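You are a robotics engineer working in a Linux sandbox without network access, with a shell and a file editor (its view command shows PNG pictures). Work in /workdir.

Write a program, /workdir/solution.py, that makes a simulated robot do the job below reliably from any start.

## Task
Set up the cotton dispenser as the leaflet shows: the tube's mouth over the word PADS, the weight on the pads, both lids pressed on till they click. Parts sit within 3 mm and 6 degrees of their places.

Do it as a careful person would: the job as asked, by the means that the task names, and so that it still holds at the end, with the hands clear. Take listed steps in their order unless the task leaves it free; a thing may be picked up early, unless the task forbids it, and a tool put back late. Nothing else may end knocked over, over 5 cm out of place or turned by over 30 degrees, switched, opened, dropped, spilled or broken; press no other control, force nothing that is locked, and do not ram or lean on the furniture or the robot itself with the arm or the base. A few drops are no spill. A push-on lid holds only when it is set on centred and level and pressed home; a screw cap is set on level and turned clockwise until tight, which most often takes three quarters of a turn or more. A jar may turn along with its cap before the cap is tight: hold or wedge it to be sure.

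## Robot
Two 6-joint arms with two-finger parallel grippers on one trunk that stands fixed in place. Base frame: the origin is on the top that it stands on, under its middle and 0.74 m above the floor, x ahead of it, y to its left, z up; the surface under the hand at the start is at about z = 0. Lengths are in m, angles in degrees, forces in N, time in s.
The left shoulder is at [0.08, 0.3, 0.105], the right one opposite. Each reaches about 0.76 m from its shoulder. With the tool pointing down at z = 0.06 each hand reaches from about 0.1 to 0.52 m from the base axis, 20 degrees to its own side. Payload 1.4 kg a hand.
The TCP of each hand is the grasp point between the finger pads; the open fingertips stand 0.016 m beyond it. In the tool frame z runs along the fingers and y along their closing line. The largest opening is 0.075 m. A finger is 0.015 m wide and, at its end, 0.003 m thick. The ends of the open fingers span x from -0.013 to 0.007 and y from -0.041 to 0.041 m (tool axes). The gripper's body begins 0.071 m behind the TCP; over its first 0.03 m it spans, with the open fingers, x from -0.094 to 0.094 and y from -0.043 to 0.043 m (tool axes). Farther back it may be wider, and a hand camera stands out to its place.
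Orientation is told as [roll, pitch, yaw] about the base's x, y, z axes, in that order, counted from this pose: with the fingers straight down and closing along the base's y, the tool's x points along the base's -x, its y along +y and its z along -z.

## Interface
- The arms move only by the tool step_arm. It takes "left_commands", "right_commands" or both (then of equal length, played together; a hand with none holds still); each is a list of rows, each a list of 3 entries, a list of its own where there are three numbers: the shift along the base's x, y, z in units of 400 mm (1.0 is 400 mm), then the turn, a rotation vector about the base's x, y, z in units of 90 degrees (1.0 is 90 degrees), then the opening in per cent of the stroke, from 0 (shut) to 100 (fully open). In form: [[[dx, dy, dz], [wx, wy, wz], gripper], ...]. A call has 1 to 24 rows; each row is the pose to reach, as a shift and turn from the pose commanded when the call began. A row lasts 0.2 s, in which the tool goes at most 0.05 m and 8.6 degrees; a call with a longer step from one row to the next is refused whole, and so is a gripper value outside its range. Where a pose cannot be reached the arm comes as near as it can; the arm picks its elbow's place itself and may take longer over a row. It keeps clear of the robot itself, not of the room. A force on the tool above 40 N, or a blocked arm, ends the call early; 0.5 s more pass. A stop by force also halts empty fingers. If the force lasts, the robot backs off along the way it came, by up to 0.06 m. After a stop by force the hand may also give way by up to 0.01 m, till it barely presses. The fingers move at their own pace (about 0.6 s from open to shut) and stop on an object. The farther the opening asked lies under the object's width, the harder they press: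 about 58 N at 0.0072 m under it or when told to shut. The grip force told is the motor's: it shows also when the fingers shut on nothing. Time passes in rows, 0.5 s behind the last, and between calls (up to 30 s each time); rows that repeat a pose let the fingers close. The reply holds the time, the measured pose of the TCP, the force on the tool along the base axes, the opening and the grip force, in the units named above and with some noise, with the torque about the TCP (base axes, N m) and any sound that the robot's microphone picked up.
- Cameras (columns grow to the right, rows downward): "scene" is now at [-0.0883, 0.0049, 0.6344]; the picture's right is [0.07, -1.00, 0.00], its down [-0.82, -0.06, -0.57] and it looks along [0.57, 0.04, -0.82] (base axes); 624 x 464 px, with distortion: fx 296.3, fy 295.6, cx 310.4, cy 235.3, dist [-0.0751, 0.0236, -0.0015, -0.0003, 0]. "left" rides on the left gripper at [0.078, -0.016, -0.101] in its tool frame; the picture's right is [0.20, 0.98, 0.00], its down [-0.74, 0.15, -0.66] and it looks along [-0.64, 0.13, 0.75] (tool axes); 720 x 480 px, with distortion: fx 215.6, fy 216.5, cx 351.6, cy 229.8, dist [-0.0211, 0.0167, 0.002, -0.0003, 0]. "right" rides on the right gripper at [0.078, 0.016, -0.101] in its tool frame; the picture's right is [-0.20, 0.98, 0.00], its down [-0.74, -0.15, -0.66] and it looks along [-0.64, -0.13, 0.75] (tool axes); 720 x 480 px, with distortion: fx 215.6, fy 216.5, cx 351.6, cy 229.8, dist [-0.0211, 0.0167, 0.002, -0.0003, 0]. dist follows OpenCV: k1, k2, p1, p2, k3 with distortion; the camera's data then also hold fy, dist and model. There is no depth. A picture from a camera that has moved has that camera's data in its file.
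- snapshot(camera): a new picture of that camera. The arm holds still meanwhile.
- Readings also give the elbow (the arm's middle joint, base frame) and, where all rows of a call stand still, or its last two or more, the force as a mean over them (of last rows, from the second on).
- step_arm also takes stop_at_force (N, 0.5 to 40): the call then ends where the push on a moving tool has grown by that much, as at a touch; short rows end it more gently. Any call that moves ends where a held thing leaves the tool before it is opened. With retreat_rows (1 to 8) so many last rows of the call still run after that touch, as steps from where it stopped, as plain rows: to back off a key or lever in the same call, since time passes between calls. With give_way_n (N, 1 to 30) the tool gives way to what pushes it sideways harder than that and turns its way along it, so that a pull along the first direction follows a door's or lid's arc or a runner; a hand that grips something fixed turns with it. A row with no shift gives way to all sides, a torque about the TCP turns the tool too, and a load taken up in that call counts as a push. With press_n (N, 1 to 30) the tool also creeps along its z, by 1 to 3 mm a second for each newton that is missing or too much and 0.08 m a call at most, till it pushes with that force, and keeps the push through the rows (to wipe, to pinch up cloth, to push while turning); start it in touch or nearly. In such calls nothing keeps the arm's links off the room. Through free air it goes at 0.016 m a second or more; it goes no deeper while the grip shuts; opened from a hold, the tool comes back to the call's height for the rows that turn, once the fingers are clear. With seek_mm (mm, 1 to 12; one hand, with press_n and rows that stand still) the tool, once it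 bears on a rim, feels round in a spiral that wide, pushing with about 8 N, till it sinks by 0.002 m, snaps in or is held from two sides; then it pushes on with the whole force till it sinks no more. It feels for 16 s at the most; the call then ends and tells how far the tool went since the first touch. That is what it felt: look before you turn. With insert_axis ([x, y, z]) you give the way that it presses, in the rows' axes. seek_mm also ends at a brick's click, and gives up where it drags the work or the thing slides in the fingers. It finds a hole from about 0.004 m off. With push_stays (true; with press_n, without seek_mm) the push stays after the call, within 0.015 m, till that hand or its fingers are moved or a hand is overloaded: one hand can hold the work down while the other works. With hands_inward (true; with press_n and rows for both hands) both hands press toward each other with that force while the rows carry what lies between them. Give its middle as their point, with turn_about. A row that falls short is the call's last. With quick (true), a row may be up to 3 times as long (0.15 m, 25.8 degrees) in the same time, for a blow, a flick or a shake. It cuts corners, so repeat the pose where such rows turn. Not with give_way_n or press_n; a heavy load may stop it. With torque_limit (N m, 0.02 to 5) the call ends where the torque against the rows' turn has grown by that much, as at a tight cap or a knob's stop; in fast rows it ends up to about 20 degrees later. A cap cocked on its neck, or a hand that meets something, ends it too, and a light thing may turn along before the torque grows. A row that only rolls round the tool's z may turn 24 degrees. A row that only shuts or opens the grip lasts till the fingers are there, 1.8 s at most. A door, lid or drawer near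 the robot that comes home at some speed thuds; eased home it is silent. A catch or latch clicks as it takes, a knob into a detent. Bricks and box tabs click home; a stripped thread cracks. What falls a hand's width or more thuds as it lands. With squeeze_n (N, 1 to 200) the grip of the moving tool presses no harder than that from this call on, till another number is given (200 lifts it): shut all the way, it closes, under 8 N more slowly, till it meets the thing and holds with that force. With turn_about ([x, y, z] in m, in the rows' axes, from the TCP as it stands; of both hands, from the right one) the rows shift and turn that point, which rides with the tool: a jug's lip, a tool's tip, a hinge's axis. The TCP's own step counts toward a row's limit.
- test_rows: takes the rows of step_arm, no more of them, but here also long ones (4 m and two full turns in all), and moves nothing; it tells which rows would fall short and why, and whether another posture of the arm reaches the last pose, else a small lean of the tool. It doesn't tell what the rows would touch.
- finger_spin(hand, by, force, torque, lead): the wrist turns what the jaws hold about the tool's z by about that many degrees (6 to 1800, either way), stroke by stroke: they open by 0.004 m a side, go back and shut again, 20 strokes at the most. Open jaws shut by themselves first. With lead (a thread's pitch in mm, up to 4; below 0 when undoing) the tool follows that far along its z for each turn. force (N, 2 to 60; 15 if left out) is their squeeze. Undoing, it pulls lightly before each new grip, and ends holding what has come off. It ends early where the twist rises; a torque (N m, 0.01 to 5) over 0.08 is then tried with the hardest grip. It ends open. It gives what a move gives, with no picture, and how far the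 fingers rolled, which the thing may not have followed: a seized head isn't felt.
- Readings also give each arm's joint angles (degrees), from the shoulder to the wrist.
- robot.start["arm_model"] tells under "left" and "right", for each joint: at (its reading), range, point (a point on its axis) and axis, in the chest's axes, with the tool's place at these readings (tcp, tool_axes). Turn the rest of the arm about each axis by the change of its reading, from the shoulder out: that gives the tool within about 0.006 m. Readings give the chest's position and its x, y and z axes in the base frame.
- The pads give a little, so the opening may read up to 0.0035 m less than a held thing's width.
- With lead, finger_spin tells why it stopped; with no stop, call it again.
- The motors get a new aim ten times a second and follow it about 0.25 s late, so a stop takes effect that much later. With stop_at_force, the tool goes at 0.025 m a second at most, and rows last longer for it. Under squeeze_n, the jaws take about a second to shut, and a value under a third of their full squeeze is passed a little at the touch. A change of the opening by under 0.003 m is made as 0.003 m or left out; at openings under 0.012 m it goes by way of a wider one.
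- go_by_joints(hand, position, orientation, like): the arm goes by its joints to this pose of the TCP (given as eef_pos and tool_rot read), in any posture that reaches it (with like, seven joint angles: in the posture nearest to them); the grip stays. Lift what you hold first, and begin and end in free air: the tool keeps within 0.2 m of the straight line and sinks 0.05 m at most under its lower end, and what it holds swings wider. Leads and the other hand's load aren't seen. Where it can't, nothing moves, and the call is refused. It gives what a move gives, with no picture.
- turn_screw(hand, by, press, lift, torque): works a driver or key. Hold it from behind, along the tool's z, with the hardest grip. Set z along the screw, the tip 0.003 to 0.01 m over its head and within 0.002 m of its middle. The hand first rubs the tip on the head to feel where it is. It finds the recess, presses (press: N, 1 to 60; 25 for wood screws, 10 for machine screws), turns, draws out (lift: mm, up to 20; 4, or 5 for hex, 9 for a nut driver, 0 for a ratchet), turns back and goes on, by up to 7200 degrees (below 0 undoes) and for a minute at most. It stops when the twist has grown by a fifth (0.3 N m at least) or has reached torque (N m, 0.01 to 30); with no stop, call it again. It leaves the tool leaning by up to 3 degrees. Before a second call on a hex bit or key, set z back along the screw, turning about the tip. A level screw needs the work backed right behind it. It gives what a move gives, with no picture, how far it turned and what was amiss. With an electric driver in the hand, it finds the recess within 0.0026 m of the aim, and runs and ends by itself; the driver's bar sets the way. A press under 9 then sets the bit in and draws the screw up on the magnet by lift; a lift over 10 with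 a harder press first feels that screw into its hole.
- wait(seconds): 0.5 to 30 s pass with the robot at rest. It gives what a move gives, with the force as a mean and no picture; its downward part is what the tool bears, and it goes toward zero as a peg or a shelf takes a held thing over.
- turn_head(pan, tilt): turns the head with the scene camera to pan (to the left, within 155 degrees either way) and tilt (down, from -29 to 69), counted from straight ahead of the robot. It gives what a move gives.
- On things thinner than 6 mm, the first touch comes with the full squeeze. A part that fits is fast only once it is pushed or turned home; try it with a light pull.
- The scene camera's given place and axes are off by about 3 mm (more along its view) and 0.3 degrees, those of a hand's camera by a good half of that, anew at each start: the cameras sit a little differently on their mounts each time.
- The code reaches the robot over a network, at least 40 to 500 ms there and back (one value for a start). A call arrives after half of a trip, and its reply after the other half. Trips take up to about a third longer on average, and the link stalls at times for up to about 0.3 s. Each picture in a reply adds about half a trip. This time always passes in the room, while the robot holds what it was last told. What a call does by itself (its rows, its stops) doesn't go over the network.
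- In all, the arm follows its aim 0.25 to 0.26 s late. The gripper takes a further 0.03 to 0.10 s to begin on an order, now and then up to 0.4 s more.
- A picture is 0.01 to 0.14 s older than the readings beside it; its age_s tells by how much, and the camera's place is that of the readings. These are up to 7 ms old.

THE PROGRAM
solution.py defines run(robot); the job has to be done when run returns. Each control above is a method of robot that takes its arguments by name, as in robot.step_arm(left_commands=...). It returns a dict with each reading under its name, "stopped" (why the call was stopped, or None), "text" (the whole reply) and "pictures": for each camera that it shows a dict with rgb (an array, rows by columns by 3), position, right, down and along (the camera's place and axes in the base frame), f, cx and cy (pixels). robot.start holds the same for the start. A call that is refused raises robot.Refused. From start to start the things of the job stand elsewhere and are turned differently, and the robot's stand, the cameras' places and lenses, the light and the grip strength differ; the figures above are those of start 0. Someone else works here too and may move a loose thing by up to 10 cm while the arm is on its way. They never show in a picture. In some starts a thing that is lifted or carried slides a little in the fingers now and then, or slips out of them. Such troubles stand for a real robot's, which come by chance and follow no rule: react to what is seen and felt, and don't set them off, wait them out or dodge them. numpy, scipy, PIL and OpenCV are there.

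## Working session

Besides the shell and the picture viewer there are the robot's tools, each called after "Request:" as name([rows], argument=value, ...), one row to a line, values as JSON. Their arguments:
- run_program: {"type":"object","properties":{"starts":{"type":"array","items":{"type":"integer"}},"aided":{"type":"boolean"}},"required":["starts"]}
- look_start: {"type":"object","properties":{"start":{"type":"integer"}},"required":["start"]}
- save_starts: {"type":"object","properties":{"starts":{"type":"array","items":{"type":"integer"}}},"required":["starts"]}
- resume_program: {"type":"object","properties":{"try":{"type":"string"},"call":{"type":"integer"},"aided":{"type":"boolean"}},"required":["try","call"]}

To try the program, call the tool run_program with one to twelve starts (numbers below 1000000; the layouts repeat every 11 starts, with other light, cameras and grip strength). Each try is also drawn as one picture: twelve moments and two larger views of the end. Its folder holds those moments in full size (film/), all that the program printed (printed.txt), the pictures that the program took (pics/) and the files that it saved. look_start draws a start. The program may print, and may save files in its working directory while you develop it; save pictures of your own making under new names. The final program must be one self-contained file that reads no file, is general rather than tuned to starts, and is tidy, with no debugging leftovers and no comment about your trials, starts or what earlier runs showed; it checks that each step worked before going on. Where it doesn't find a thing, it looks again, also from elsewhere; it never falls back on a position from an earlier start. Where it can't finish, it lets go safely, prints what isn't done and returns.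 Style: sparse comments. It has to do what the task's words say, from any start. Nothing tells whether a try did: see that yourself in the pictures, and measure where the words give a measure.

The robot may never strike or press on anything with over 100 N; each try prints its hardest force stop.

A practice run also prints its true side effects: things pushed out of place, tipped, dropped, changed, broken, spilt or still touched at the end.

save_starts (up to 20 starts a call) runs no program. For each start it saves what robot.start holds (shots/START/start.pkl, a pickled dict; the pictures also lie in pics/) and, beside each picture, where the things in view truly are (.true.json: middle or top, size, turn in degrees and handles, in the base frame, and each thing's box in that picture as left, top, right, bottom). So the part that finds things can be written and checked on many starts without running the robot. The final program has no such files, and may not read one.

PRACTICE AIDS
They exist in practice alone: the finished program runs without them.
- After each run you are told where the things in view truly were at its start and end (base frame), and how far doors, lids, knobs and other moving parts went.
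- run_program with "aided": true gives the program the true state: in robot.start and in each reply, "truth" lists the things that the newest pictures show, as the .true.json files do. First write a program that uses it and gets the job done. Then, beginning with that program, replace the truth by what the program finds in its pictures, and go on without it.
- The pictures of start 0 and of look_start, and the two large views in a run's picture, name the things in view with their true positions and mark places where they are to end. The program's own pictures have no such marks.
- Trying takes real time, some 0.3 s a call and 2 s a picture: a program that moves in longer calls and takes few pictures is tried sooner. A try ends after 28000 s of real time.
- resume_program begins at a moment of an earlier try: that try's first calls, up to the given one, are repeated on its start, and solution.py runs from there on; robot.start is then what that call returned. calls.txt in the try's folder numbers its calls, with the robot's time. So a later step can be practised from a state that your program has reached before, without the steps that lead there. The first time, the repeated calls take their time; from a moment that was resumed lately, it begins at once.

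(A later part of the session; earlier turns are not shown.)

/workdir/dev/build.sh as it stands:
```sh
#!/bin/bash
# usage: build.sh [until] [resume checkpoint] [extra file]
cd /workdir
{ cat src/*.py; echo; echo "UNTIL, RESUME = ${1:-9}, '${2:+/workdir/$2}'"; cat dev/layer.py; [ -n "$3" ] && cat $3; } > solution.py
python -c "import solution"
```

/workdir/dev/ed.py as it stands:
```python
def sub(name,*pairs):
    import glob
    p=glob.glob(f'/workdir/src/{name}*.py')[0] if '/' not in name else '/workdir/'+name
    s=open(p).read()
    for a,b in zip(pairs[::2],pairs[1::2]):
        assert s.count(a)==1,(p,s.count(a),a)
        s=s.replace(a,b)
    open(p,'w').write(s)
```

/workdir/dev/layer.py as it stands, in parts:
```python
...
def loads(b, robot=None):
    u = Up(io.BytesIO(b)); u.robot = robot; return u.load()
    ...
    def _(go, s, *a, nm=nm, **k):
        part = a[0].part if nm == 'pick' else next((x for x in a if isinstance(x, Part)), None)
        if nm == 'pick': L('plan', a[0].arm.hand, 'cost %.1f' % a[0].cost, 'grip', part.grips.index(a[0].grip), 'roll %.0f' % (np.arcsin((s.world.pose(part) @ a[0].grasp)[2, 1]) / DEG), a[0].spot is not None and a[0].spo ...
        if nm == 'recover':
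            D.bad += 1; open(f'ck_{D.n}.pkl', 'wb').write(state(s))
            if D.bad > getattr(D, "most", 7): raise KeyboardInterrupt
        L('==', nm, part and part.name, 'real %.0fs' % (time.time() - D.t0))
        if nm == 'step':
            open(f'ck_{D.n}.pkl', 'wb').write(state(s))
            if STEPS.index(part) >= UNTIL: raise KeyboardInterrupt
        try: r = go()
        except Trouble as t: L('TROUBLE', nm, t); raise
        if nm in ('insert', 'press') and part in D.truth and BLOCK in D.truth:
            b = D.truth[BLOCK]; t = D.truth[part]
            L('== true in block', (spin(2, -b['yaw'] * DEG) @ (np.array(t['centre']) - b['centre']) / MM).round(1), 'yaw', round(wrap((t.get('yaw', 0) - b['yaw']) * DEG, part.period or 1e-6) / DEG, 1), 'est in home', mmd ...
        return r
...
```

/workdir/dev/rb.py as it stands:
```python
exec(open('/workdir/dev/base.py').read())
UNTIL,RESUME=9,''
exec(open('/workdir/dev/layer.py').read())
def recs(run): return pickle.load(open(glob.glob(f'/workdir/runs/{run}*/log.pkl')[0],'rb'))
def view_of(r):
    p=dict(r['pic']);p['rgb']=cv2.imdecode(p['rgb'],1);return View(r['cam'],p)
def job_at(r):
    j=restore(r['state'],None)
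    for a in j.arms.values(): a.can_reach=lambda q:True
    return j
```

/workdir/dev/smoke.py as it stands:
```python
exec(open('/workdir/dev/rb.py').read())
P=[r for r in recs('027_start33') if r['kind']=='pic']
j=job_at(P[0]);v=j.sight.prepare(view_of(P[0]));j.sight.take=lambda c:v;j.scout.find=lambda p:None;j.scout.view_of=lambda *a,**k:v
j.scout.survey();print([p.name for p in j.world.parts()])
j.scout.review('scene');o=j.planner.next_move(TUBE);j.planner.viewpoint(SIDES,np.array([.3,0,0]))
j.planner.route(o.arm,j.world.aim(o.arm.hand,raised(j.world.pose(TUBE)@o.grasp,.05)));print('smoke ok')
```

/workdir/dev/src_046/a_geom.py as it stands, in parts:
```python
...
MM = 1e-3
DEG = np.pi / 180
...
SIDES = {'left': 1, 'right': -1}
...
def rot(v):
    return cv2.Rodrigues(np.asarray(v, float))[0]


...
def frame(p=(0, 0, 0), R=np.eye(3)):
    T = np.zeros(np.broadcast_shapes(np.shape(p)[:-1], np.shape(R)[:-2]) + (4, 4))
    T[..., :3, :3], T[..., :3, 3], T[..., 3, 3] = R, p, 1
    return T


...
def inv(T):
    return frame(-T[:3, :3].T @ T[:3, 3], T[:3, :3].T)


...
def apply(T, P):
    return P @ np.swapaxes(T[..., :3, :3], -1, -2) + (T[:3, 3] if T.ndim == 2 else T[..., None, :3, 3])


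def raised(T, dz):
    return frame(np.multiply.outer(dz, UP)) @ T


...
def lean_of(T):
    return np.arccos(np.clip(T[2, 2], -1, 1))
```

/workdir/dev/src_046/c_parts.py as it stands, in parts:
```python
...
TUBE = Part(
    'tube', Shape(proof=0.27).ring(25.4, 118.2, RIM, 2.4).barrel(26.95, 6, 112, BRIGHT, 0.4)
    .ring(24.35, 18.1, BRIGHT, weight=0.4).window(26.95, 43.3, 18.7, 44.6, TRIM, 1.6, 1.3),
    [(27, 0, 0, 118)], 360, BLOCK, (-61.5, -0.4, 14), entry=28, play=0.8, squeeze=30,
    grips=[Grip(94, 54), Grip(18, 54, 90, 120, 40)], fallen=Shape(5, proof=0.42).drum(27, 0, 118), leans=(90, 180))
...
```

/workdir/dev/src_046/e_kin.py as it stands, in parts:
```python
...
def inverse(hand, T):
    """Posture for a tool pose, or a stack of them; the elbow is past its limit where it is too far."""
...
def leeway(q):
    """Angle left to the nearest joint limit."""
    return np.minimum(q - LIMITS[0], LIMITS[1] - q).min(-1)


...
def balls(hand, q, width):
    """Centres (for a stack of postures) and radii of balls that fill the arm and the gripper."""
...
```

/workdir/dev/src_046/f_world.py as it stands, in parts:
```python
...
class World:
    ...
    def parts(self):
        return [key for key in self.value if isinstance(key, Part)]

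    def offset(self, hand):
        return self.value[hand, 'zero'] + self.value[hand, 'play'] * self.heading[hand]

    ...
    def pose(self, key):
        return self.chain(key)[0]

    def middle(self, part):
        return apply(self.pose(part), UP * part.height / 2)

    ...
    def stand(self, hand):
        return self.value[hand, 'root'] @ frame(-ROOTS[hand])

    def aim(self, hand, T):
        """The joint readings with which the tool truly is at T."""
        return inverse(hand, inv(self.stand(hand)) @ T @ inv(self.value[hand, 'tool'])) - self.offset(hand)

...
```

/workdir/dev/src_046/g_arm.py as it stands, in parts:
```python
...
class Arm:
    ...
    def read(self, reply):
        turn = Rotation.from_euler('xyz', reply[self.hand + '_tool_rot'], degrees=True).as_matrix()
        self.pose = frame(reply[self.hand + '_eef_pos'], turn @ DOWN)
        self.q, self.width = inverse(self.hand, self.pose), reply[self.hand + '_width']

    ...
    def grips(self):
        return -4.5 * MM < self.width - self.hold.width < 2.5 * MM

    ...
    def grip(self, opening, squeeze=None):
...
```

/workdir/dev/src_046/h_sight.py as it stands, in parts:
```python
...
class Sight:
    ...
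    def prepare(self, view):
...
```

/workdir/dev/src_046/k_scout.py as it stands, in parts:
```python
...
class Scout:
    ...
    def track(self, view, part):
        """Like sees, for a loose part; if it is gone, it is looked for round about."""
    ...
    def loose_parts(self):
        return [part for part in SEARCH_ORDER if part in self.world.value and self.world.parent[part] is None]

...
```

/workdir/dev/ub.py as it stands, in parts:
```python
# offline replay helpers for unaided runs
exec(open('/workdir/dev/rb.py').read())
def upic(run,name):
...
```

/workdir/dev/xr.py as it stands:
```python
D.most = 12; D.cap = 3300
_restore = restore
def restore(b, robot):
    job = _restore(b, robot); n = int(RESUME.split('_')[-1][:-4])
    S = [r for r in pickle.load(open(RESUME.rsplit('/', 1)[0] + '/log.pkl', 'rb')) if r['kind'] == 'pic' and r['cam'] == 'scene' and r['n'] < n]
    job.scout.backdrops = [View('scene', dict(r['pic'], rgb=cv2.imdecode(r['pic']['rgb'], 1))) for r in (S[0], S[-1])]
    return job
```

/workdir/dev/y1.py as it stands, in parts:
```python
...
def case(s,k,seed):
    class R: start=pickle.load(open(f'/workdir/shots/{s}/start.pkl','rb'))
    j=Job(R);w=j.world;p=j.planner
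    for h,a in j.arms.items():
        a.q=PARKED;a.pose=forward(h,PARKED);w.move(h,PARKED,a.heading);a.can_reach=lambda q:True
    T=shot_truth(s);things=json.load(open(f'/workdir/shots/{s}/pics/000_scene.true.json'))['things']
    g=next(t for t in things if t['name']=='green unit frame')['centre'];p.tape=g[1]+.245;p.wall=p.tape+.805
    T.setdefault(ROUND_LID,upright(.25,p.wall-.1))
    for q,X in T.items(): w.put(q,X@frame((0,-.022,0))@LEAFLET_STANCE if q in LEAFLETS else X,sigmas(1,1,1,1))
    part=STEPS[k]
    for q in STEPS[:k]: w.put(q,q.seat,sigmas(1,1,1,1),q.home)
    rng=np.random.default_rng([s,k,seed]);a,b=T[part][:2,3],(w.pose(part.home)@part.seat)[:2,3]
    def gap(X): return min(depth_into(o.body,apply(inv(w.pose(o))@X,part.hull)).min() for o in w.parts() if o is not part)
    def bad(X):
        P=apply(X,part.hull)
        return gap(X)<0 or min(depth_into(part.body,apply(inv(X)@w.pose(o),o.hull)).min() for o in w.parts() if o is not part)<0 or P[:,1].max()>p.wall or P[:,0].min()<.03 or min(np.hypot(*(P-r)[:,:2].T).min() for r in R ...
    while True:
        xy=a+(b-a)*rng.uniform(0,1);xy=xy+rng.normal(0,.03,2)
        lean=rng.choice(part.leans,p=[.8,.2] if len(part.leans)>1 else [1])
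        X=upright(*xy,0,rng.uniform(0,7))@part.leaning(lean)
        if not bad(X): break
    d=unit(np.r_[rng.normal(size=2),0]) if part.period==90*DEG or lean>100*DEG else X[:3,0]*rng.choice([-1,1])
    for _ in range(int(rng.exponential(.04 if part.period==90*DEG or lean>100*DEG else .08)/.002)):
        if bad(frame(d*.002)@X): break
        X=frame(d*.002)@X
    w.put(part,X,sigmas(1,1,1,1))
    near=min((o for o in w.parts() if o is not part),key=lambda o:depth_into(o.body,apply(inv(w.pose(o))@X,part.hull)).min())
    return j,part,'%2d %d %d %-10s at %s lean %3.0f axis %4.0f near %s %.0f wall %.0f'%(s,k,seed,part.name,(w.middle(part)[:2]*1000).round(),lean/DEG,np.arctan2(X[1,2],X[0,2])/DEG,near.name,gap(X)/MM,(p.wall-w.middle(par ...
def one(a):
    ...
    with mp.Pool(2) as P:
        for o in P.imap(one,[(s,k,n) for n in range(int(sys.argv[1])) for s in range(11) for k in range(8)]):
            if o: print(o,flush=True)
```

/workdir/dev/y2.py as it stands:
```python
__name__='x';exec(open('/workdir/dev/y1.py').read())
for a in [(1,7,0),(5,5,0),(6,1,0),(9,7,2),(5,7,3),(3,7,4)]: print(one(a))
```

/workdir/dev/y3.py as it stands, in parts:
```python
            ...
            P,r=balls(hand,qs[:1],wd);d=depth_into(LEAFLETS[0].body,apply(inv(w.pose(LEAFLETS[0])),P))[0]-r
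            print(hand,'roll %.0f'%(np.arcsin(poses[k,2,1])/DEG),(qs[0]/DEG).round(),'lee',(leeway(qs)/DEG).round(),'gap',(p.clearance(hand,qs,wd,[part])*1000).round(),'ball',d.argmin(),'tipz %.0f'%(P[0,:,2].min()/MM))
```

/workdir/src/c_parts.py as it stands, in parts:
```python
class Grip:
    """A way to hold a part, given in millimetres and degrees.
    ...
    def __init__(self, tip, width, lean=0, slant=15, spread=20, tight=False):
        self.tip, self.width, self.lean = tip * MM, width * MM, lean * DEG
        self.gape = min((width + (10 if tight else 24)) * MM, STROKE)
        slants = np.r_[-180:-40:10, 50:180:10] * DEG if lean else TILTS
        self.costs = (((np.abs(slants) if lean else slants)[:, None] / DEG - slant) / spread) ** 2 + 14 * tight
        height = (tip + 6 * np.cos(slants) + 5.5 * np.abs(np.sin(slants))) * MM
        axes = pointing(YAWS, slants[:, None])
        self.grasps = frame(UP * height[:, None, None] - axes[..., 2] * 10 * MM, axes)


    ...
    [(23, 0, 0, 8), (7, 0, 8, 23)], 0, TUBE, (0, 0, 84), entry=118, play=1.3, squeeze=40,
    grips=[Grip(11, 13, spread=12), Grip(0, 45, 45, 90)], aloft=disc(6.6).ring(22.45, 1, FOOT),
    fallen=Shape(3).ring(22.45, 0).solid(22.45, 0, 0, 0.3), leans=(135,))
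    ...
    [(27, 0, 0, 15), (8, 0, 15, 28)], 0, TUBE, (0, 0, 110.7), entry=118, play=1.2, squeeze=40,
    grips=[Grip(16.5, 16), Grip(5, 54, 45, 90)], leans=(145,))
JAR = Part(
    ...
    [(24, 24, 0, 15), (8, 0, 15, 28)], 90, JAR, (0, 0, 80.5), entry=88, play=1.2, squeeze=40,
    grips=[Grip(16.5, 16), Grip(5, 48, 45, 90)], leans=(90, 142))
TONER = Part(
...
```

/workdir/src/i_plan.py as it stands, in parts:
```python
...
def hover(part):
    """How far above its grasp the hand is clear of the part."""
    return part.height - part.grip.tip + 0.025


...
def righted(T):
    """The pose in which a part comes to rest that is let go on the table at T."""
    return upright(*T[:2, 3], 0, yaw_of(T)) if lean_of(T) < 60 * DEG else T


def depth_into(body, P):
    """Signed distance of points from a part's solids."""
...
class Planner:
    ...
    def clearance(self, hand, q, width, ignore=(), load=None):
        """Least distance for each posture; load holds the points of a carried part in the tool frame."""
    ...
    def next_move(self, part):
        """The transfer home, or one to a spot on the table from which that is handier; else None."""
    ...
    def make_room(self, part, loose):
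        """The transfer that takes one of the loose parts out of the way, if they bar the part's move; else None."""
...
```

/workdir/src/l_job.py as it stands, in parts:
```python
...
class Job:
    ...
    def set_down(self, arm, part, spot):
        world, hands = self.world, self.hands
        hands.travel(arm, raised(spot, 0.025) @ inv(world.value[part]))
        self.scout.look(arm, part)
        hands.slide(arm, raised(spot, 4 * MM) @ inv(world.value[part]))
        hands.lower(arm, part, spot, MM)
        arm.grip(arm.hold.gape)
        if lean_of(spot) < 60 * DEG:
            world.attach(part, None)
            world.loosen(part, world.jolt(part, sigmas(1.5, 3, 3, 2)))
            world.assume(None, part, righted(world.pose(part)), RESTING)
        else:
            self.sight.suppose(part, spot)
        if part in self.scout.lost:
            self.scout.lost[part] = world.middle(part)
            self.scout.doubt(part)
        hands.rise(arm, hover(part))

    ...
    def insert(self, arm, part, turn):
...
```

```bash
cd /workdir && python - <<'E'
import sys,re; sys.path.insert(0,'dev')
from ed import sub
sub('e_', "STROKE = 75 * MM\n", "")
sub('a_', "YAWS = np.arange", "STROKE = 75 * MM\nYAWS = np.arange")
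E
export OMP_NUM_THREADS=1 OPENBLAS_NUM_THREADS=1; python dev/y2.py & 
cat > dev/y4.py <<'E'
exec(open('/workdir/dev/rb.py').read())
R=[r for r in recs('036_start106') if r['kind']=='pic' and 106<=r['n']<=111]
r=R[-1];j=job_at(r);w,p=j.world,j.planner;v=j.sight.prepare(view_of(r))
for q in j.scout.loose_parts(): j.scout.track(v,q)
print(r['n'],w.middle(TUBE),w.pose(TUBE)[:3,2],loads(r['truth'])[TUBE],p.wall)
m=p.next_move(TUBE) or p.make_room(TUBE,j.scout.loose_parts())
print(m and (m.part.name,m.cost,m.arm.hand,m.part.grips.index(m.grip),np.arcsin((w.pose(m.part)@m.grasp)[2,:2])/DEG))
T=w.pose(TUBE);g=TUBE.grips[2];poses=(T@g.grasps).reshape(-1,4,4);part=TUBE
for hand in SIDES:
    q=w.aim(hand,poses);ok=(leeway(q)>2.5*DEG)&(np.abs(poses[...,2,1])<.9)&(np.abs(poses[...,2,0])<.1)&(poses[:,1,2]>.2)
    for k in np.flatnonzero(ok):
        wd=g.gape;qs=w.aim(hand,raised(poses[k],np.array([0,hover(part)/2,hover(part)])))
        P,rr=balls(hand,qs[:1]+w.offset(hand),wd);P=apply(w.stand(hand),P)
        print(hand,'roll %.0f'%(np.arcsin(poses[k,2,1])/DEG),(qs[0]/DEG).round(),'gap',(p.clearance(hand,qs,wd,[part])*1000).round(),'wall %.0f'%((p.wall-P[0,:,1]-rr).min()/MM),'tipz %.0f'%(P[0,:,2].min()/MM))
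E
python dev/y4.py; wait
```

```text
111 [0.3  0.62 0.03] [1.   0.09 0.01] {'name': 'pad tube', 'centre': [0.304, 0.616, 0.027], 'size': [0.054, 0.054, 0.118], 'yaw': -85.0, 'tilt': 90, 'foot_top_z': [-0.009, 0.062], 'n': 111} 0.6510000000000002
('tube', np.float64(55.36355860047679), 'left', 2, array([-6.56, 52.51]))
left roll 53 [ 30.  30.  16. -61.  52. -25.] gap [4. 4. 4.] wall 4 tipz -2
left roll 60 [ 29.  31.  20. -70.  59. -26.] gap [4. 7. 8.] wall 8 tipz -4
left roll 15 [ 43.  29.  -1. -37.  12. -36.] gap [-17. -17. -17.] wall -17 tipz 15
left roll 23 [ 41.  26.   6. -45.  19. -35.] gap [-7. -7. -7.] wall -7 tipz 11
left roll 30 [ 38.  23.  13. -53.  25. -34.] gap [-3. -3. -3.] wall -3 tipz 7
left roll 38 [ 36.  22.  19. -61.  32. -34.] gap [-1. -1. -1.] wall -1 tipz 4
left roll 45 [ 33.  21.  24. -69.  39. -34.] gap [2. 2. 2.] wall 2 tipz 1
left roll 53 [ 31.  21.  29. -79.  46. -36.] gap [5. 5. 5.] wall 5 tipz -2
left roll 60 [ 29.  23.  34. -91.  53. -39.] gap [4. 8. 8.] wall 8 tipz -4
left roll 60 [  31.   17.   45. -108.   44.  -48.] gap [4. 8. 8.] wall 8 tipz -4
NONE  1 7 0 toner      at [ 498. -181.] lean  90 axis    1 near leaflet 1 wall 676 1s
ok    5 5 0 bud sheaf  at [ 402. -148.] lean  90 axis   87 near leaflet 4 wall 643  roll -38 3s cost 34.0
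ok    6 1 0 pad stack  at [468. 297.] lean  90 axis   88 near leaflet 1 wall 198  roll -38 2s cost 45.8
ok    9 7 2 toner      at [483. -71.] lean  90 axis  -87 near leaflet 0 wall 566  roll -45 3s cost 54.0
ok    5 7 3 toner      at [407. -81.] lean  90 axis   84 near leaflet 1 wall 576  roll -38 2s cost 47.9
ok    3 7 4 toner      at [381.  88.] lean  90 axis  166 near block 1 wall 507  roll 45 5s cost 48.9
```

```bash
cd /workdir && dev/build.sh && python dev/smoke.py && sed 's/D.most = 12; D.cap = 3300/D.most = 4; D.cap = 900/' dev/xr.py > /tmp/xr.py && dev/build.sh 1 runs/036_start106/ck_106.pkl /tmp/xr.py
```

```text
['leaflet', 'leaflet', 'block', 'toner', 'bud sheaf', 'round lid', 'square lid', 'pad stack', 'tube', 'weight']
smoke ok
```

Request:
resume_program(try="036_start106", call=106, aided=true)

```text
start 106: the program ran to its end; ended at 596 s after 139 calls; force stops 4, the hardest at 40 N; side effects: none; picture: runs/047_start106/film.png
truly, at the start (base frame, m): dispenser block middle [0.26, 0.273, 0.014], turned -98.0 degrees; pad tube middle [0.423, 0.445, 0.059], turned -75.0 degrees; cotton pad stack middle [0.443, 0.526, 0.033], turned -89.0 degrees; steel weight middle [0.136, 0.383, 0.012], turned -62.0 degrees; square bud jar middle [0.377, 0.034, 0.044], turned -82.0 degrees; cotton bud sheaf middle [0.157, -0.078, 0.037], turned -119.0 degrees; toner bottle middle [0.365, -0.134, 0.053], turned -108.0 degrees; round bamboo lid middle [0.231, 0.459, 0.014], turned -114.0 degrees; square bamboo lid middle [0.12, 0.003, 0.014], turned -80.0 degrees; wipe drawer middle [0.395, -0.222, 0.015], turned -89.0 degrees; green unit frame middle [0.338, -0.405, 0.059], turned -90.0 degrees; wipe drawer middle [0.235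, -0.31, 0.015], turned -88.0 degrees; wipe drawer middle [0.24, -0.22, 0.015], turned -92.0 degrees; drawer unit leaflet middle [0.549, -0.495, 0.133], turned -90.0 degrees
truly, at the end (base frame, m): dispenser block middle [0.26, 0.273, 0.014], turned -98.0 degrees; pad tube middle [0.269, 0.334, 0.073], turned -98.0 degrees; cotton pad stack middle [0.443, 0.526, 0.033], turned -89.0 degrees; steel weight middle [0.136, 0.383, 0.012], turned -62.0 degrees; square bud jar middle [0.377, 0.034, 0.044], turned -82.0 degrees; cotton bud sheaf middle [0.157, -0.078, 0.037], turned -119.0 degrees; toner bottle middle [0.365, -0.134, 0.053], turned -108.0 degrees; round bamboo lid middle [0.231, 0.459, 0.014], turned -114.0 degrees; square bamboo lid middle [0.12, 0.003, 0.014], turned -80.0 degrees; dispenser leaflet middle [0.555, 0.133, 0.133], turned -90.0 degrees
Setback: the left arm was stopped (stopped in row 9 (left hand): the force on the tool passed its limit at 40 N (the readings are from after the stop); the commanded pose is now the measured one).
Setback: the left arm was stopped (stopped in row 8 (left hand): the force on the tool passed its limit at 40 N (the readings are from after the stop); the commanded pose is now the measured one).
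Setback: the left arm was stopped (stopped in row 8 (left hand): the force on the tool passed its limit at 40 N (the readings are from after the stop); the commanded pose is now the measured one).
Setback: the left arm was stopped (stopped in row 9 (left hand): the force on the tool passed its limit at 40 N (the readings are from after the stop); the commanded pose is now the measured one).
```

```bash
cd /workdir && grep -v -e "obs scene" -e cands -e "obs left [^t]" -e "obs left toner" runs/047_start106/out.txt | cut -c1-210 | head -90
```

```text
[106 264] == step tube real 145s
[108 264]   search scene tube True 34.7s err [1.5 5.9 0. ] -179.5
[108 264]    grip (0.075,) width 74.9 None
[110 298]    follow left to [ 46.   1.   3. -26.  10.  22.] miss [-0.12  0.16 -0.06  0.01  0.    0.1 ] mm [ 0.8 -0.3 -0.6] F [-0.4 -0.4 -0.7]
[111 298]     obs left tube True q0.71 s3 n81 q0.72 s1 n81 d [-1.  -2.1  0.2 -0.1  0.5 -0. ] err [0.6 4.2 0.1] -179.6
[111 298]     obs left tube True q0.69 s0 n84 d [ 0.1  0.2 -0.5 -0.   0.4  0.2] err [0.6 4.1 0. ] 72.6
[111 298] plan left cost 50.7 grip 0 roll 48 [0.36 0.46 0.  ]
[111 298] == pick tube real 209s
[111 298]    grip (0.075,) width 74.9 0.0
[114 313]    follow left to [  55.  -18.   73. -117.  -14.  -59.] miss [ 0.26 -0.07  0.14 -0.33  0.33  0.93] mm [-1.9  1.1  0.1] F [ 0.4 -0.8 -0.8]
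[115 313]     obs left tube True q0.62 s3 n94 q0.65 s1 n93 d [1.1 2.3 0.4 0.1 0.6 0.1] err [0.9 4.4 0.1] 72.7
[116 316] !! step_arm ['stopped in row 9 (left hand): the force on the tool passed its limit at 40 N (the readings are from after the stop); the commanded pose is now the measured one']
[116 316] TROUBLE pick the left arm was stopped (stopped in row 9 (left hand): the force on the tool passed its limit at 40 N (the readings are from after the stop); the commanded pose is now the measured one)
[116 316] TROUBLE step the left arm was stopped (stopped in row 9 (left hand): the force on the tool passed its limit at 40 N (the readings are from after the stop); the commanded pose is now the measured one)
[116 316] == recover None real 219s
[118 320]    follow left to [  59.  -17.   64. -107.  -18.  -62.] miss [ 0.01 -0.01 -0.02  0.43  0.11  0.05] mm [-0.8 -0.6 -1.4] F [ 1.5 -0.1 -1. ]
[121 326]    follow left to [ -0. -38.  -9. -50.  -1.  -0.] miss [-0.05  0.18 -1.05  0.19 -0.77 -0.46] mm [-2.5 -2.1  5.3] F [0.5 2.3 4.2]
[121 326] == step tube real 225s
[122 326] plan left cost 51.3 grip 0 roll -48 [0.32 0.54 0.  ]
[122 326] == pick tube real 237s
[122 326]    grip (0.075,) width 74.9 0.1
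[125 343]    follow left to [  57.  -18.   70. -104.    6.  117.] miss [ 0.43 -0.25  0.68 -0.94 -0.29 -0.41] mm [-1.9 -0.1 -0.3] F [-0.3  1.  -1.5]
[126 343]     obs left tube True q0.52 s6 n79 q0.55 s1 n80 d [ 1.2 -2.2 -1.  -0.2  0.3 -0.7] err [1.  4.7 0.2] 72.5
[127 345] !! step_arm ['stopped in row 8 (left hand): the force on the tool passed its limit at 40 N (the readings are from after the stop); the commanded pose is now the measured one']
[127 345] TROUBLE pick the left arm was stopped (stopped in row 8 (left hand): the force on the tool passed its limit at 40 N (the readings are from after the stop); the commanded pose is now the measured one)
[127 345] TROUBLE step the left arm was stopped (stopped in row 8 (left hand): the force on the tool passed its limit at 40 N (the readings are from after the stop); the commanded pose is now the measured one)
[127 345] == recover None real 247s
[129 348]    follow left to [  61.   -8.   70. -114.    2.  114.] miss [ 0.   -0.03 -0.01  0.04  0.    0.  ] mm [-0.   0.   0.1] F [ 0.5  0.9 -2.1]
[133 358]    follow left to [ -1. -39.  -7. -51.   1.   1.] miss [-1.5  -0.9   0.51 -0.96  0.85  0.81] mm [-4.4 -4.   4. ] F [ 0.4  1.8 -2.1]
[133 358] == step tube real 254s
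[134 358] plan left cost 53.6 grip 0 roll -48 [0.32 0.54 0.  ]
[134 358] == pick tube real 267s
[134 358]    grip (0.075,) width 74.9 0.1
[137 376]    follow left to [  57.  -18.   69. -101.    7.  117.] miss [ 0.23 -0.13 -0.41  1.26  0.32 -0.16] mm [-2.3  0.6 -1. ] F [-0.6  1.2  0.3]
[138 376]     obs left tube True q0.49 s4 n80 q0.51 s1 n80 d [ 1.  -1.3 -0.8 -0.1  0.3 -0.5] err [1.1 5.  0.2] 72.4
[139 379] !! step_arm ['stopped in row 8 (left hand): the force on the tool passed its limit at 40 N (the readings are from after the stop); the commanded pose is now the measured one']
[139 379] TROUBLE pick the left arm was stopped (stopped in row 8 (left hand): the force on the tool passed its limit at 40 N (the readings are from after the stop); the commanded pose is now the measured one)
[139 379] TROUBLE step the left arm was stopped (stopped in row 8 (left hand): the force on the tool passed its limit at 40 N (the readings are from after the stop); the commanded pose is now the measured one)
[139 379] == recover None real 279s
[141 382]    follow left to [  61.   -7.   69. -112.    2.  114.] miss [0. 0. 0. 0. 0. 0.] mm [0. 0. 0.] F [ 0.1  1.5 -0.9]
[145 392]    follow left to [ -2. -39.  -7. -51.   1.   1.] miss [-1.55 -0.82  0.95 -0.9   0.79  0.62] mm [-2.3 -4.3  0.6] F [0.1 2.2 0.7]
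[145 392] == step tube real 289s
[146 392] plan left cost 54.0 grip 0 roll -48 [0.24 0.06 0.  ]
[146 392] == pick tube real 301s
[146 392]    grip (0.075,) width 74.9 0.0
[149 409]    follow left to [  57.  -19.   69. -101.    7.  117.] miss [-0.15 -0.65 -0.21  1.4   0.52 -0.07] mm [-1.5 -1.1  0. ] F [-2.2 -1.7 -0.2]
[150 409]     obs left tube True q0.53 s3 n80 q0.55 s0 n80 d [ 0.4 -1.2 -0.7 -0.1  0.2 -0.4] err [1.1 5.1 0.3] 72.3
[151 411] !! step_arm ['stopped in row 9 (left hand): the force on the tool passed its limit at 40 N (the readings are from after the stop); the commanded pose is now the measured one']
[151 411] TROUBLE pick the left arm was stopped (stopped in row 9 (left hand): the force on the tool passed its limit at 40 N (the readings are from after the stop); the commanded pose is now the measured one)
[151 411] TROUBLE step the left arm was stopped (stopped in row 9 (left hand): the force on the tool passed its limit at 40 N (the readings are from after the stop); the commanded pose is now the measured one)
[151 411] == recover None real 315s
[153 415]    follow left to [ 61. -16.  61. -94.   1. 114.] miss [-0.05  0.59 -0.23  1.52  0.11  0.15] mm [-1.4 -2.4 -7. ] F [-0.3  0.6 -2. ]
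[157 425]    follow left to [ -3. -38.  -8. -51.   3.   1.] miss [-3.37 -0.43  0.24 -0.74  3.11  0.71] mm [-2.1 -4.8  3.1] F [ 0.5 -0.8 -0.3]
[157 425] == step tube real 326s
[158 425] plan left cost 61.4 grip 2 roll 48 [0.3  0.06 0.03]
[158 425] == pick tube real 329s
[159 427]    grip (0.064,) width 63.7 0.0
[161 432]    follow left to [ 28.   8.  36. -77.  38. -37.] miss [-0.31 -0.13  1.27 -1.76 -0.2  -0.02] mm [ 0.8 -2.2 -3.8] F [-0.9 -0.9 -0.9]
[162 432]     obs left tube True q0.54 s5 n96 q0.54 s3 n96 d [-0.9  0.2  1.8  0.1 -0.4  0.4] err [1.  5.2 0.3] 72.4
[163 435]    follow left to [ 33.  13.  37. -86.  35. -42.] miss [-0.02 -0.27  0.81 -0.91 -0.37 -0.33] mm [-0.4 -1.2 -1.5] F [-0.7 -0.6  0. ]
[164 435]     obs left tube True q0.63 s1 n93 q0.62 s0 n93 d [-0.3  0.2 -0.1  0.  -0.1  0. ] err [1.  5.2 0.3] 72.4
[164 435]    grip (0.064,) width 63.7 0.1
[165 437]    stroke [ 1  0 -1 -1  0 -1] by [ 0.72  0.   -0.89 -0.55  0.   -0.24] miss [-0.07  0.    0.8  -0.8   0.05  0.26]
[166 439]    stroke [ 0  0  0 -1  0 -1] by [ 0.    0.    0.   -0.55  0.   -0.6 ] miss [-0.01  0.04  0.25 -0.48  0.01 -0.21]
[166 439]   trim [ 0.84  6.4  -3.6   0.29 -0.37  0.37] -> [-0.08  0.06 -7.03 -0.74  0.4   0.17]
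[167 440]    bow 1.22 push 0 moved [-0.    0.67 -0.05 -0.03  0.06  0.03] F [0.1 0.  1.8]
[168 442]    bow 0.86 push 0 moved [ 0.    0.01  0.01 -0.02  0.    0.  ] F [ 1.3 -1.3  4.1]
[169 444]    bow 1.09 push 0 moved [-0.02  0.05  0.   -0.07  0.15  0.07] F [ 1.1 -1.9  3.2]
[169 444]   lower rest [ 0.54  0.54  3.08  1.16 -0.82  0.  ]
[171 446]    grip (0, 30) width 52.3 29.0
[172 449]    follow left to [ 34.   9.  33. -77.  35. -43.] miss [-0.06  0.48  0.99 -0.49  0.07 -0.08] mm [-2.9 -2.2 -7.5] F [ 0.5  0.1 -1.7]
[172 449] == set_down tube real 355s
[174 454] !! width 0.0523 0.0517 27.0
[175 457]    follow left to [-52.   9.  18. -30.  10.  55.] miss [-0.48  0.55 -0.23  1.06  0.81  0.57] mm [-2.4  2.4 -1.6] F [-1.1  1.4 -2.8]
[176 457]     obs left tube True q0.65 s19 n73 q0.65 s5 n74 d [-0.4  2.6 -2.7  0.1 -1.4 -0.1] err [-0.3  2.   0.7] -64.2
[177 460]    follow left to [-51.  12.  19. -34.   8.  55.] miss [-0.62  0.63 -0.08  0.43  0.65  0.92] mm [-2.4  0.1 -2.8] F [-1.4  0.4 -1.8]
[178 461]    bow 0.29 push 0 moved [-0.39  0.11 -0.05  0.1   0.21  0.41] F [-1.2  3.6 -1.9]
[178 461]   lower rest [-3.78 -0.16  0.74  1.22  0.    0.39]
[179 462]    grip (0.064,) width 63.7 0.1
[180 465]    follow left to [-52.  10.  10. -22.   9.  55.] miss [-0.17  0.52 -0.78  0.58 -0.04  0.3 ] mm [-0.1 -1.7  0.8] F [ 1.1 -0.5 -0.2]
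[181 465]    grip (0.075,) width 74.9 0.0
[183 470]    follow left to [ -1. -39.  -8. -50.   1.  -0.] miss [-0.98 -0.59 -0.17 -0.14  0.97 -0.12] mm [-4.8 -0.9  3.8] F [-0.1  3.4  3.7]
[186 477]    follow right to [ 54.  15. -15. -13.  18.  53.] miss [ 0.06  0.44 -0.65  0.59 -0.44  0.23] mm [ 1.  -0.4  0.1] F [-1.1 -0.1 -0.2]
[187 477]     obs right block True q0.69 s4 n153 d [ 2.3 -1.4 -1.1 -0.1 -0.  -0.3] err [0.2 2.5 0.3] 0.2
[187 477]     obs right toner None  d [0. 0. 0. 0. 0. 0.] err [ 0.9 -0.3 -0.1] -2.0
[187 477]     obs right bud sheaf True q0.57 s0 n24 q0.58 s0 n24 d [-0.5  0.5  0.1 -0.   0.1 -0.1] err [-0.5  1.4 -0.4] 0.0
[187 477]     obs right round lid True q0.55 s0 n91 q0.55 s0 n91 d [-0.   0.  -0.2 -0.  -0.   0. ] err [-0.6  2.6 -0.1] -0.0
[187 477]     obs right square lid True q0.58 s2 n123 q0.59 s0 n123 d [ 0.1 -0.4  0.2 -0.   0.   0.1] err [-0.6  1.2  0.2] 0.0
[187 477]     obs right pad stack None  d [0. 0. 0. 0. 0. 0.] err [ 0.4  2.6 -0.1] 0.0
[187 477]     obs right tube True q0.61 s1 n95 q0.61 s1 n95 d [-3.5  4.1  0.6  0.  -0.8  0.2] err [ 0.6  1.8 -0.1] -60.8
```

```bash
cd /workdir && cat > dev/y5.py <<'E'
exec(open('/workdir/dev/rb.py').read())
A=recs('047_start106')
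for n in (115,126,162):
    r=next(r for r in A if r['kind']=='pic' and r['n']==n);j=job_at(r);w,p=j.world,j.planner
    s=next(r for r in A if r['kind']=='step_arm' and r['n']==n+1);print(n,s['rep']['left_force'],s['rep']['left_wrist_torque'],s['rep']['left_eef_pos'],s['rep']['left_tool_rot'])
    a=j.arms['left'];row=s['kw']['left_commands'][-1];T=frame(a.command[:3,3]+np.array(row[0])*.4,rot(np.array(row[1])*90*DEG)@a.command[:3,:3]);print(len(s['kw']['left_commands']),T[:3,3]*1000,T[:3,:3].T)
    a.read(s['rep'])
    for q in (inverse('left',T),a.q):
        P,rr=balls('left',q[None]+w.offset('left'),a.width);P=apply(w.stand('left'),P)[0]
        z=P[:,2]-rr;y=p.wall-P[:,1]-rr;print('  table',[(int(k),int(z[k]/MM)) for k in z.argsort()[:6]],'wall',[(int(k),int(y[k]/MM)) for k in y.argsort()[:6]],len(rr))
        for o in w.parts():
            d=depth_into(o.body,apply(inv(w.pose(o)),P))-rr
            if d.min()<.02: print('   ',o.name,d.argmin(),d.min()/MM)
E
python dev/y5.py; ls runs/047_start106/film
```

```text
115 [0.8, 0.7, -2.0] [0.03, -0.01, -0.03] [0.2581, 0.5983, 0.035] [57.1, -32.7, -32.7]
11 [258.35 604.26  32.21] [[-0.71  0.46 -0.53]
 [-0.08  0.69  0.71]
 [ 0.7   0.55 -0.45]]
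  table [(0, -1), (44, 0), (1, 2), (2, 2), (4, 6), (6, 8)] wall [(12, 4), (13, 7), (14, 9), (16, 15), (18, 19), (15, 19)] 58
    tube 0 6.045120383955409
  table [(0, 1), (44, 3), (1, 5), (2, 5), (4, 9), (6, 11)] wall [(12, 9), (13, 12), (14, 15), (16, 20), (18, 24), (15, 24)] 58
    tube 0 8.642941936214354
126 [-0.6, 0.1, -1.7] [-0.04, 0.06, -0.02] [0.2609, 0.5894, 0.0396] [-48.8, 17.8, 168.1]
11 [262.15 603.89  35.41] [[ 0.94 -0.19  0.29]
 [ 0.09 -0.69 -0.72]
 [ 0.34  0.7  -0.63]]
  table [(13, -2), (12, 0), (31, 0), (15, 0), (17, 4), (14, 5)] wall [(1, 7), (0, 9), (3, 12), (2, 16), (5, 17), (8, 21)] 58
    tube 13 10.226978878136268
  table [(13, 1), (31, 3), (12, 3), (15, 5), (17, 7), (20, 9)] wall [(1, 21), (0, 23), (3, 26), (2, 30), (5, 31), (27, 34)] 58
    tube 1 7.096956376490755
162 [-0.7, -0.6, 0.0] [-0.01, 0.06, -0.04] [0.3036, 0.6035, 0.0349] [47.9, -7.2, -0.3]
9 [305.46 605.61  35.25] [[-0.99 -0.   -0.12]
 [-0.09  0.67  0.73]
 [ 0.08  0.74 -0.67]]
  table [(0, 1), (1, 2), (2, 7), (3, 10), (4, 14), (5, 19)] wall [(12, 5), (13, 6), (14, 13), (15, 14), (16, 21), (17, 23)] 58
    tube 1 4.370175372522813
  table [(0, 1), (1, 1), (2, 7), (3, 10), (4, 14), (5, 18)] wall [(12, 8), (13, 8), (14, 15), (15, 17), (16, 24), (17, 25)] 58
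    tube 12 3.955724385848186
00_0s.png
01_55s.png
02_84s.png
03_116s.png
04_153s.png
05_198s.png
06_239s.png
07_293s.png
08_358s.png
09_425s.png
10_518s.png
11_596s.png
```

```bash
cd /workdir && python - <<'E'
import sys,re; sys.path.insert(0,'dev')
from ed import sub
sub('i_', """        gaps = [P[..., 2] + 0.01, self.wall - P[..., 1], np.hypot(P[..., 0], P[..., 1]) - 0.045]
""", """        table = 2 * P[..., 2] - radii + np.where(radii < 3 * MM, 6, -10) * MM  # only fingers and load may graze it
        gaps = [table, self.wall - P[..., 1], np.hypot(P[..., 0], P[..., 1]) - 0.045]
""", "slope=0.8)", "slope=0.8 if grip.tight else 0.6)")
sub('c_', "self.tip, self.width, self.lean = tip * MM, width * MM, lean * DEG", "self.tip, self.width, self.lean, self.tight = tip * MM, width * MM, lean * DEG, tight")
E
export OMP_NUM_THREADS=1 OPENBLAS_NUM_THREADS=1; python dev/y4.py | head -2;  time timeout 540 python dev/y1.py 4 all > /tmp/y1b.txt; wc -l /tmp/y1b.txt; grep NONE /tmp/y1b.txt | grep -v "round lid  at"; grep -o "roll -\?[0-9]*" /tmp/y1b.txt | sed 's/-//' | sort | uniq -c | tr '\n' ' '
```

```text
111 [0.3  0.62 0.03] [1.   0.09 0.01] {'name': 'pad tube', 'centre': [0.304, 0.616, 0.027], 'size': [0.054, 0.054, 0.118], 'yaw': -85.0, 'tilt': 90, 'foot_top_z': [-0.009, 0.062], 'n': 111} 0.6510000000000002
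None
266 /tmp/y1b.txt
NONE  0 2 0 weight     at [145.  78.] lean 135 axis  -44 near block 106 wall 417 5s
NONE  1 2 0 weight     at [303. 302.] lean 135 axis -120 near round lid 37 wall 193 9s
NONE  1 6 0 square lid at [ 189. -203.] lean 142 axis  -57 near block 223 wall 698 6s
NONE  1 7 0 toner      at [ 498. -181.] lean  90 axis    1 near leaflet 1 wall 676 1s
NONE  2 2 0 weight     at [199. 214.] lean 135 axis   77 near block 27 wall 281 6s
NONE  2 6 0 square lid at [268.  15.] lean 142 axis  -82 near block 16 wall 480 5s
NONE  3 2 0 weight     at [161. 259.] lean 135 axis  -90 near block 110 wall 336 4s
NONE  4 2 0 weight     at [272. 207.] lean 135 axis  128 near block 0 wall 288 8s
NONE  5 2 0 weight     at [205. 311.] lean 135 axis  -69 near round lid 43 wall 184 5s
NONE  5 5 0 bud sheaf  at [ 402. -148.] lean  90 axis   87 near leaflet 4 wall 643 1s
NONE  6 2 0 weight     at [184. 204.] lean 135 axis  -51 near round lid 114 wall 291 7s
NONE  7 2 0 weight     at [163. 331.] lean 135 axis   10 near block 44 wall 314 1s
NONE  8 2 0 weight     at [297. 244.] lean 135 axis -157 near block 4 wall 251 7s
NONE  9 2 0 weight     at [267. 151.] lean 135 axis   51 near block 51 wall 344 9s
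NONE 10 2 0 weight     at [166. 291.] lean 135 axis  137 near block 73 wall 254 5s
NONE  0 2 1 weight     at [193. 172.] lean 135 axis    5 near block 106 wall 323 9s
NONE  1 2 1 weight     at [277. 303.] lean 135 axis  177 near round lid 27 wall 192 7s
NONE  2 2 1 weight     at [287. 236.] lean 135 axis  125 near block 0 wall 259 7s
NONE  3 2 1 weight     at [175. 402.] lean 135 axis -151 near round lid 68 wall 193 4s
NONE  3 6 1 square lid at [280.  51.] lean 142 axis  -51 near block 31 wall 544 5s
NONE  4 2 1 weight     at [205. 194.] lean 135 axis   69 near block 68 wall 301 7s
NONE  5 2 1 weight     at [157. 202.] lean 135 axis   53 near block 121 wall 293 5s
NONE  6 2 1 weight     at [328. 207.] lean 135 axis  108 near block 2 wall 288 7s
NONE  7 2 1 weight     at [166. 377.] lean 135 axis   99 near block 37 wall 268 7s
NONE  7 6 1 square lid at [179.  42.] lean 142 axis   58 near block 111 wall 603 6s
NONE  8 2 1 weight     at [298. 252.] lean 135 axis  133 near block 1 wall 243 5s
NONE  9 2 1 weight     at [235. 283.] lean 135 axis   -0 near round lid 27 wall 212 6s
NONE  9 6 1 square lid at [299. -82.] lean 142 axis  -67 near block 67 wall 577 7s
NONE 10 2 1 weight     at [219. 245.] lean 135 axis  121 near block 8 wall 300 4s
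NONE 10 4 1 jar        at [295. 112.] lean 180 axis  -25 near block 0 wall 433 2s
NONE  0 2 2 weight     at [221. 209.] lean 135 axis   96 near block 93 wall 286 8s
NONE  0 6 2 square lid at [ 317. -113.] lean 142 axis -137 near block 83 wall 608 5s
NONE  1 2 2 weight     at [279. 269.] lean 135 axis -139 near round lid 52 wall 226 7s
NONE  2 2 2 weight     at [187. 186.] lean 135 axis   33 near block 26 wall 309 6s
NONE  2 6 2 square lid at [207.  45.] lean  90 axis   55 near block 68 wall 450 5s
NONE  3 2 2 weight     at [224. 268.] lean 135 axis -171 near block 46 wall 327 2s
NONE  3 6 2 square lid at [251.  50.] lean 142 axis -122 near block 52 wall 545 5s
NONE  4 2 2 weight     at [227. 188.] lean 135 axis  -80 near block 43 wall 307 7s
NONE  4 6 2 square lid at [329.  56.] lean  90 axis  106 near block 1 wall 439 6s
NONE  5 1 2 pad stack  at [731. 267.] lean  90 axis  -94 near leaflet 178 wall 228 0s
NONE  5 2 2 weight     at [310. 261.] lean 135 axis  136 near block 1 wall 234 6s
NONE  6 2 2 weight     at [167. 226.] lean 135 axis  -93 near round lid 100 wall 269 6s
NONE  6 6 2 square lid at [ 341. -107.] lean 142 axis   29 near block 80 wall 602 9s
NONE  7 2 2 weight     at [191. 342.] lean 135 axis  -60 near block 13 wall 303 5s
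NONE  8 2 2 weight     at [321. 223.] lean 135 axis -144 near block 13 wall 272 3s
NONE  9 2 2 weight     at [287. 194.] lean 135 axis   76 near block 22 wall 301 4s
NONE  9 7 2 toner      at [483. -71.] lean  90 axis  -87 near leaflet 0 wall 566 1s
NONE 10 2 2 weight     at [193. 227.] lean 135 axis  -71 near block 29 wall 318 3s
    133 roll 0      18 roll 15       2 roll 22       1 roll 23       4 roll 30       1 roll 38       8 roll 7      18 roll 8 
real	9m0.012s
user	0m0.571s
sys	0m0.130s
```

```bash
cd /workdir && python - <<'E'
import sys,re; sys.path.insert(0,'dev')
from ed import sub
sub('i_', "radii < 3 * MM, 6, -10)", "radii < 3 * MM, 8, -8)", "if lean_of(T) < 60 * DEG else T", "if lean_of(T) < 75 * DEG else T")
sub('l_', "if lean_of(spot) < 60 * DEG:", "if lean_of(spot) < 75 * DEG:")
sub('c_', "axes[..., 2] * 10 * MM", "axes[..., 2] * (12 if tight else 10) * MM", "Grip(0, 45, 45, 90)", "Grip(0, 45, 62, 100)", "Grip(5, 54, 45, 90)", "Grip(5, 54, 65, 100)", "Grip(5, 48, 45, 90)", "Grip(5, 48, 58, 100)")
s=open('dev/y1.py').read()
s=s.replace("for k in range(8)]","for k in (map(int,sys.argv[2]) if len(sys.argv)>2 else range(8))]")
open('dev/y1.py','w').write(s)
E
export OMP_NUM_THREADS=1 OPENBLAS_NUM_THREADS=1; python dev/y4.py | head -2 | tail -1 & python dev/y2.py; wait; time timeout 540 python dev/y1.py 1 236 | cut -c1-130; grep t135 /tmp/w4_new.txt
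```

```text
('tube', np.float64(51.67982780993732), 'left', 2, array([-7.54, 45.01]))
NONE  1 7 0 toner      at [ 498. -181.] lean  90 axis    1 near leaflet 1 wall 676 0s
ok    5 5 0 bud sheaf  at [ 402. -148.] lean  90 axis   87 near leaflet 4 wall 643  roll -30 2s cost 40.5
ok    6 1 0 pad stack  at [468. 297.] lean  90 axis   88 near leaflet 1 wall 198  roll -30 2s cost 43.2
ok    9 7 2 toner      at [483. -71.] lean  90 axis  -87 near leaflet 0 wall 566  roll -38 2s cost 49.1
ok    5 7 3 toner      at [407. -81.] lean  90 axis   84 near leaflet 1 wall 576  roll -30 1s cost 45.2
ok    3 7 4 toner      at [381.  88.] lean  90 axis  166 near block 1 wall 507  roll 15 1s cost 37.1
ok    0 2 0 weight     at [145.  78.] lean 135 axis  -44 near block 106 wall 417  roll 0 1s cost 2.7
NONE  0 3 0 round lid  at [261. 252.] lean 145 axis  -24 near block 83 wall 243 3s
ok    0 6 0 square lid at [274. -23.] lean  90 axis  124 near block 35 wall 518  roll 0 2s cost 3.8
ok    1 2 0 weight     at [303. 302.] lean 135 axis -120 near round lid 37 wall 193  roll -0 1s cost 2.1
ok    1 3 0 round lid  at [323. 328.] lean 145 axis -114 near block 83 wall 167  roll -4 1s cost 3.8
NONE  1 6 0 square lid at [ 189. -203.] lean 142 axis  -57 near block 223 wall 698 4s
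ok    2 2 0 weight     at [199. 214.] lean 135 axis   77 near block 27 wall 281  roll -5 1s cost 5.2
ok    2 3 0 round lid  at [169. 338.] lean 145 axis  -63 near block 152 wall 157  roll -9 1s cost 14.5
ok    2 6 0 square lid at [268.  15.] lean 142 axis  -82 near block 16 wall 480  roll 0 1s cost 16.5
ok    3 2 0 weight     at [161. 259.] lean 135 axis  -90 near block 110 wall 336  roll -0 1s cost 8.3
ok    3 3 0 round lid  at [291. 434.] lean 145 axis  132 near block 87 wall 161  roll 4 0s cost 5.9
ok    3 6 0 square lid at [309.  51.] lean  90 axis   42 near block 44 wall 544  roll -0 2s cost 0.5
ok    4 2 0 weight     at [272. 207.] lean 135 axis  128 near block 0 wall 288  roll 0 1s cost 6.9
NONE  4 3 0 round lid  at [330. 348.] lean 145 axis  -55 near block 98 wall 147 3s
ok    4 6 0 square lid at [205. -43.] lean  90 axis -113 near block 152 wall 538  roll 0 3s cost 1.4
ok    5 2 0 weight     at [205. 311.] lean 135 axis  -69 near round lid 43 wall 184  roll 11 1s cost 4.7
ok    5 3 0 round lid  at [256. 350.] lean 145 axis   -7 near block 98 wall 145  roll 4 0s cost 5.7
ok    5 6 0 square lid at [272. -57.] lean  90 axis   67 near block 74 wall 552  roll -0 2s cost 0.3
ok    6 2 0 weight     at [184. 204.] lean 135 axis  -51 near round lid 114 wall 291  roll -0 1s cost 2.1
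NONE  6 3 0 round lid  at [406. 248.] lean 145 axis  -50 near block 20 wall 247 3s
ok    6 6 0 square lid at [250. -19.] lean  90 axis  130 near block 54 wall 514  roll -0 2s cost 1.7
NONE  7 2 0 weight     at [163. 331.] lean 135 axis   10 near block 44 wall 314 1s
NONE  7 3 0 round lid  at [244. 400.] lean 145 axis  -89 near block 3 wall 245 2s
ok    7 6 0 square lid at [152. 147.] lean  90 axis   77 near block 43 wall 498  roll 0 2s cost 2.3
NONE  8 2 0 weight     at [297. 244.] lean 135 axis -157 near block 4 wall 251 4s
NONE  8 3 0 round lid  at [197. 232.] lean 145 axis -170 near block 15 wall 263 2s
ok    8 6 0 square lid at [328. -59.] lean  90 axis  -63 near block 57 wall 554  roll -0 2s cost 0.6
ok    9 2 0 weight     at [267. 151.] lean 135 axis   51 near block 51 wall 344  roll 11 1s cost 7.9
ok    9 3 0 round lid  at [193. 269.] lean 145 axis  102 near block 123 wall 226  roll 9 1s cost 10.6
ok    9 6 0 square lid at [216. -68.] lean  90 axis  -59 near block 135 wall 563  roll -0 3s cost 0.6
NONE 10 2 0 weight     at [166. 291.] lean 135 axis  137 near block 73 wall 254 3s
ok   10 3 0 round lid  at [258. 320.] lean 145 axis -124 near block 68 wall 225  roll 9 1s cost 15.2
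ok   10 6 0 square lid at [280. -25.] lean  90 axis  -55 near block 22 wall 570  roll -0 2s cost 2.0
036_105   228 weight     t135 z 12  BAD e 144 l 13 | near - | ghost 0.17 l  0 z132 0s
real	0m30.095s
user	0m56.496s
sys	0m0.963s
```

```bash
cd /workdir && sed -i 's/Grip(5, 54, 65, 100)/Grip(5, 54, 64, 100)/' src/c_parts.py && grep -n -e DROPPED -e TROUBLE -e "== " runs/036_start105/out.txt | sed -n '/DROPPED weight/,+16p' | cut -c1-120; ls -d runs/*start105
```

```text
501:[218 462] !! DROPPED weight from [341. 188. 198.]
503:[220 465] TROUBLE insert practice drop
504:[220 465] TROUBLE step practice drop
505:[220 465] == recover None real 897s
509:[226 476] == step weight real 905s
676:[273 612] == pick weight real 1235s
691:[284 631] == set_down weight real 1255s
720:[302 664] == pick weight real 1292s
736:[315 687] == insert weight real 1313s
772:[335 718] == true in block [-60.5  -0.4  95. ] yaw 0.0 est in home [   1.05    0.1    84.09   -0.19    0.03 -105.09]
773:[335 718] == step round lid real 1353s
780:[336 718] == pick round lid real 1355s
795:[347 736] == insert round lid real 1383s
818:[359 753] == true in block [-61.5  -0.6 126. ] yaw 0.0 est in home [  0.02  -0.09 112.31   0.25   0.12  14.86]
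819:[359 753] == press round lid real 1419s
834:[368 766] == true in block [-61.5  -0.6 125. ] yaw 0.0 est in home [  0.04   0.   112.33   0.35   0.13  14.86]
835:[368 766] == step jar real 1438s
runs/036_start105
```

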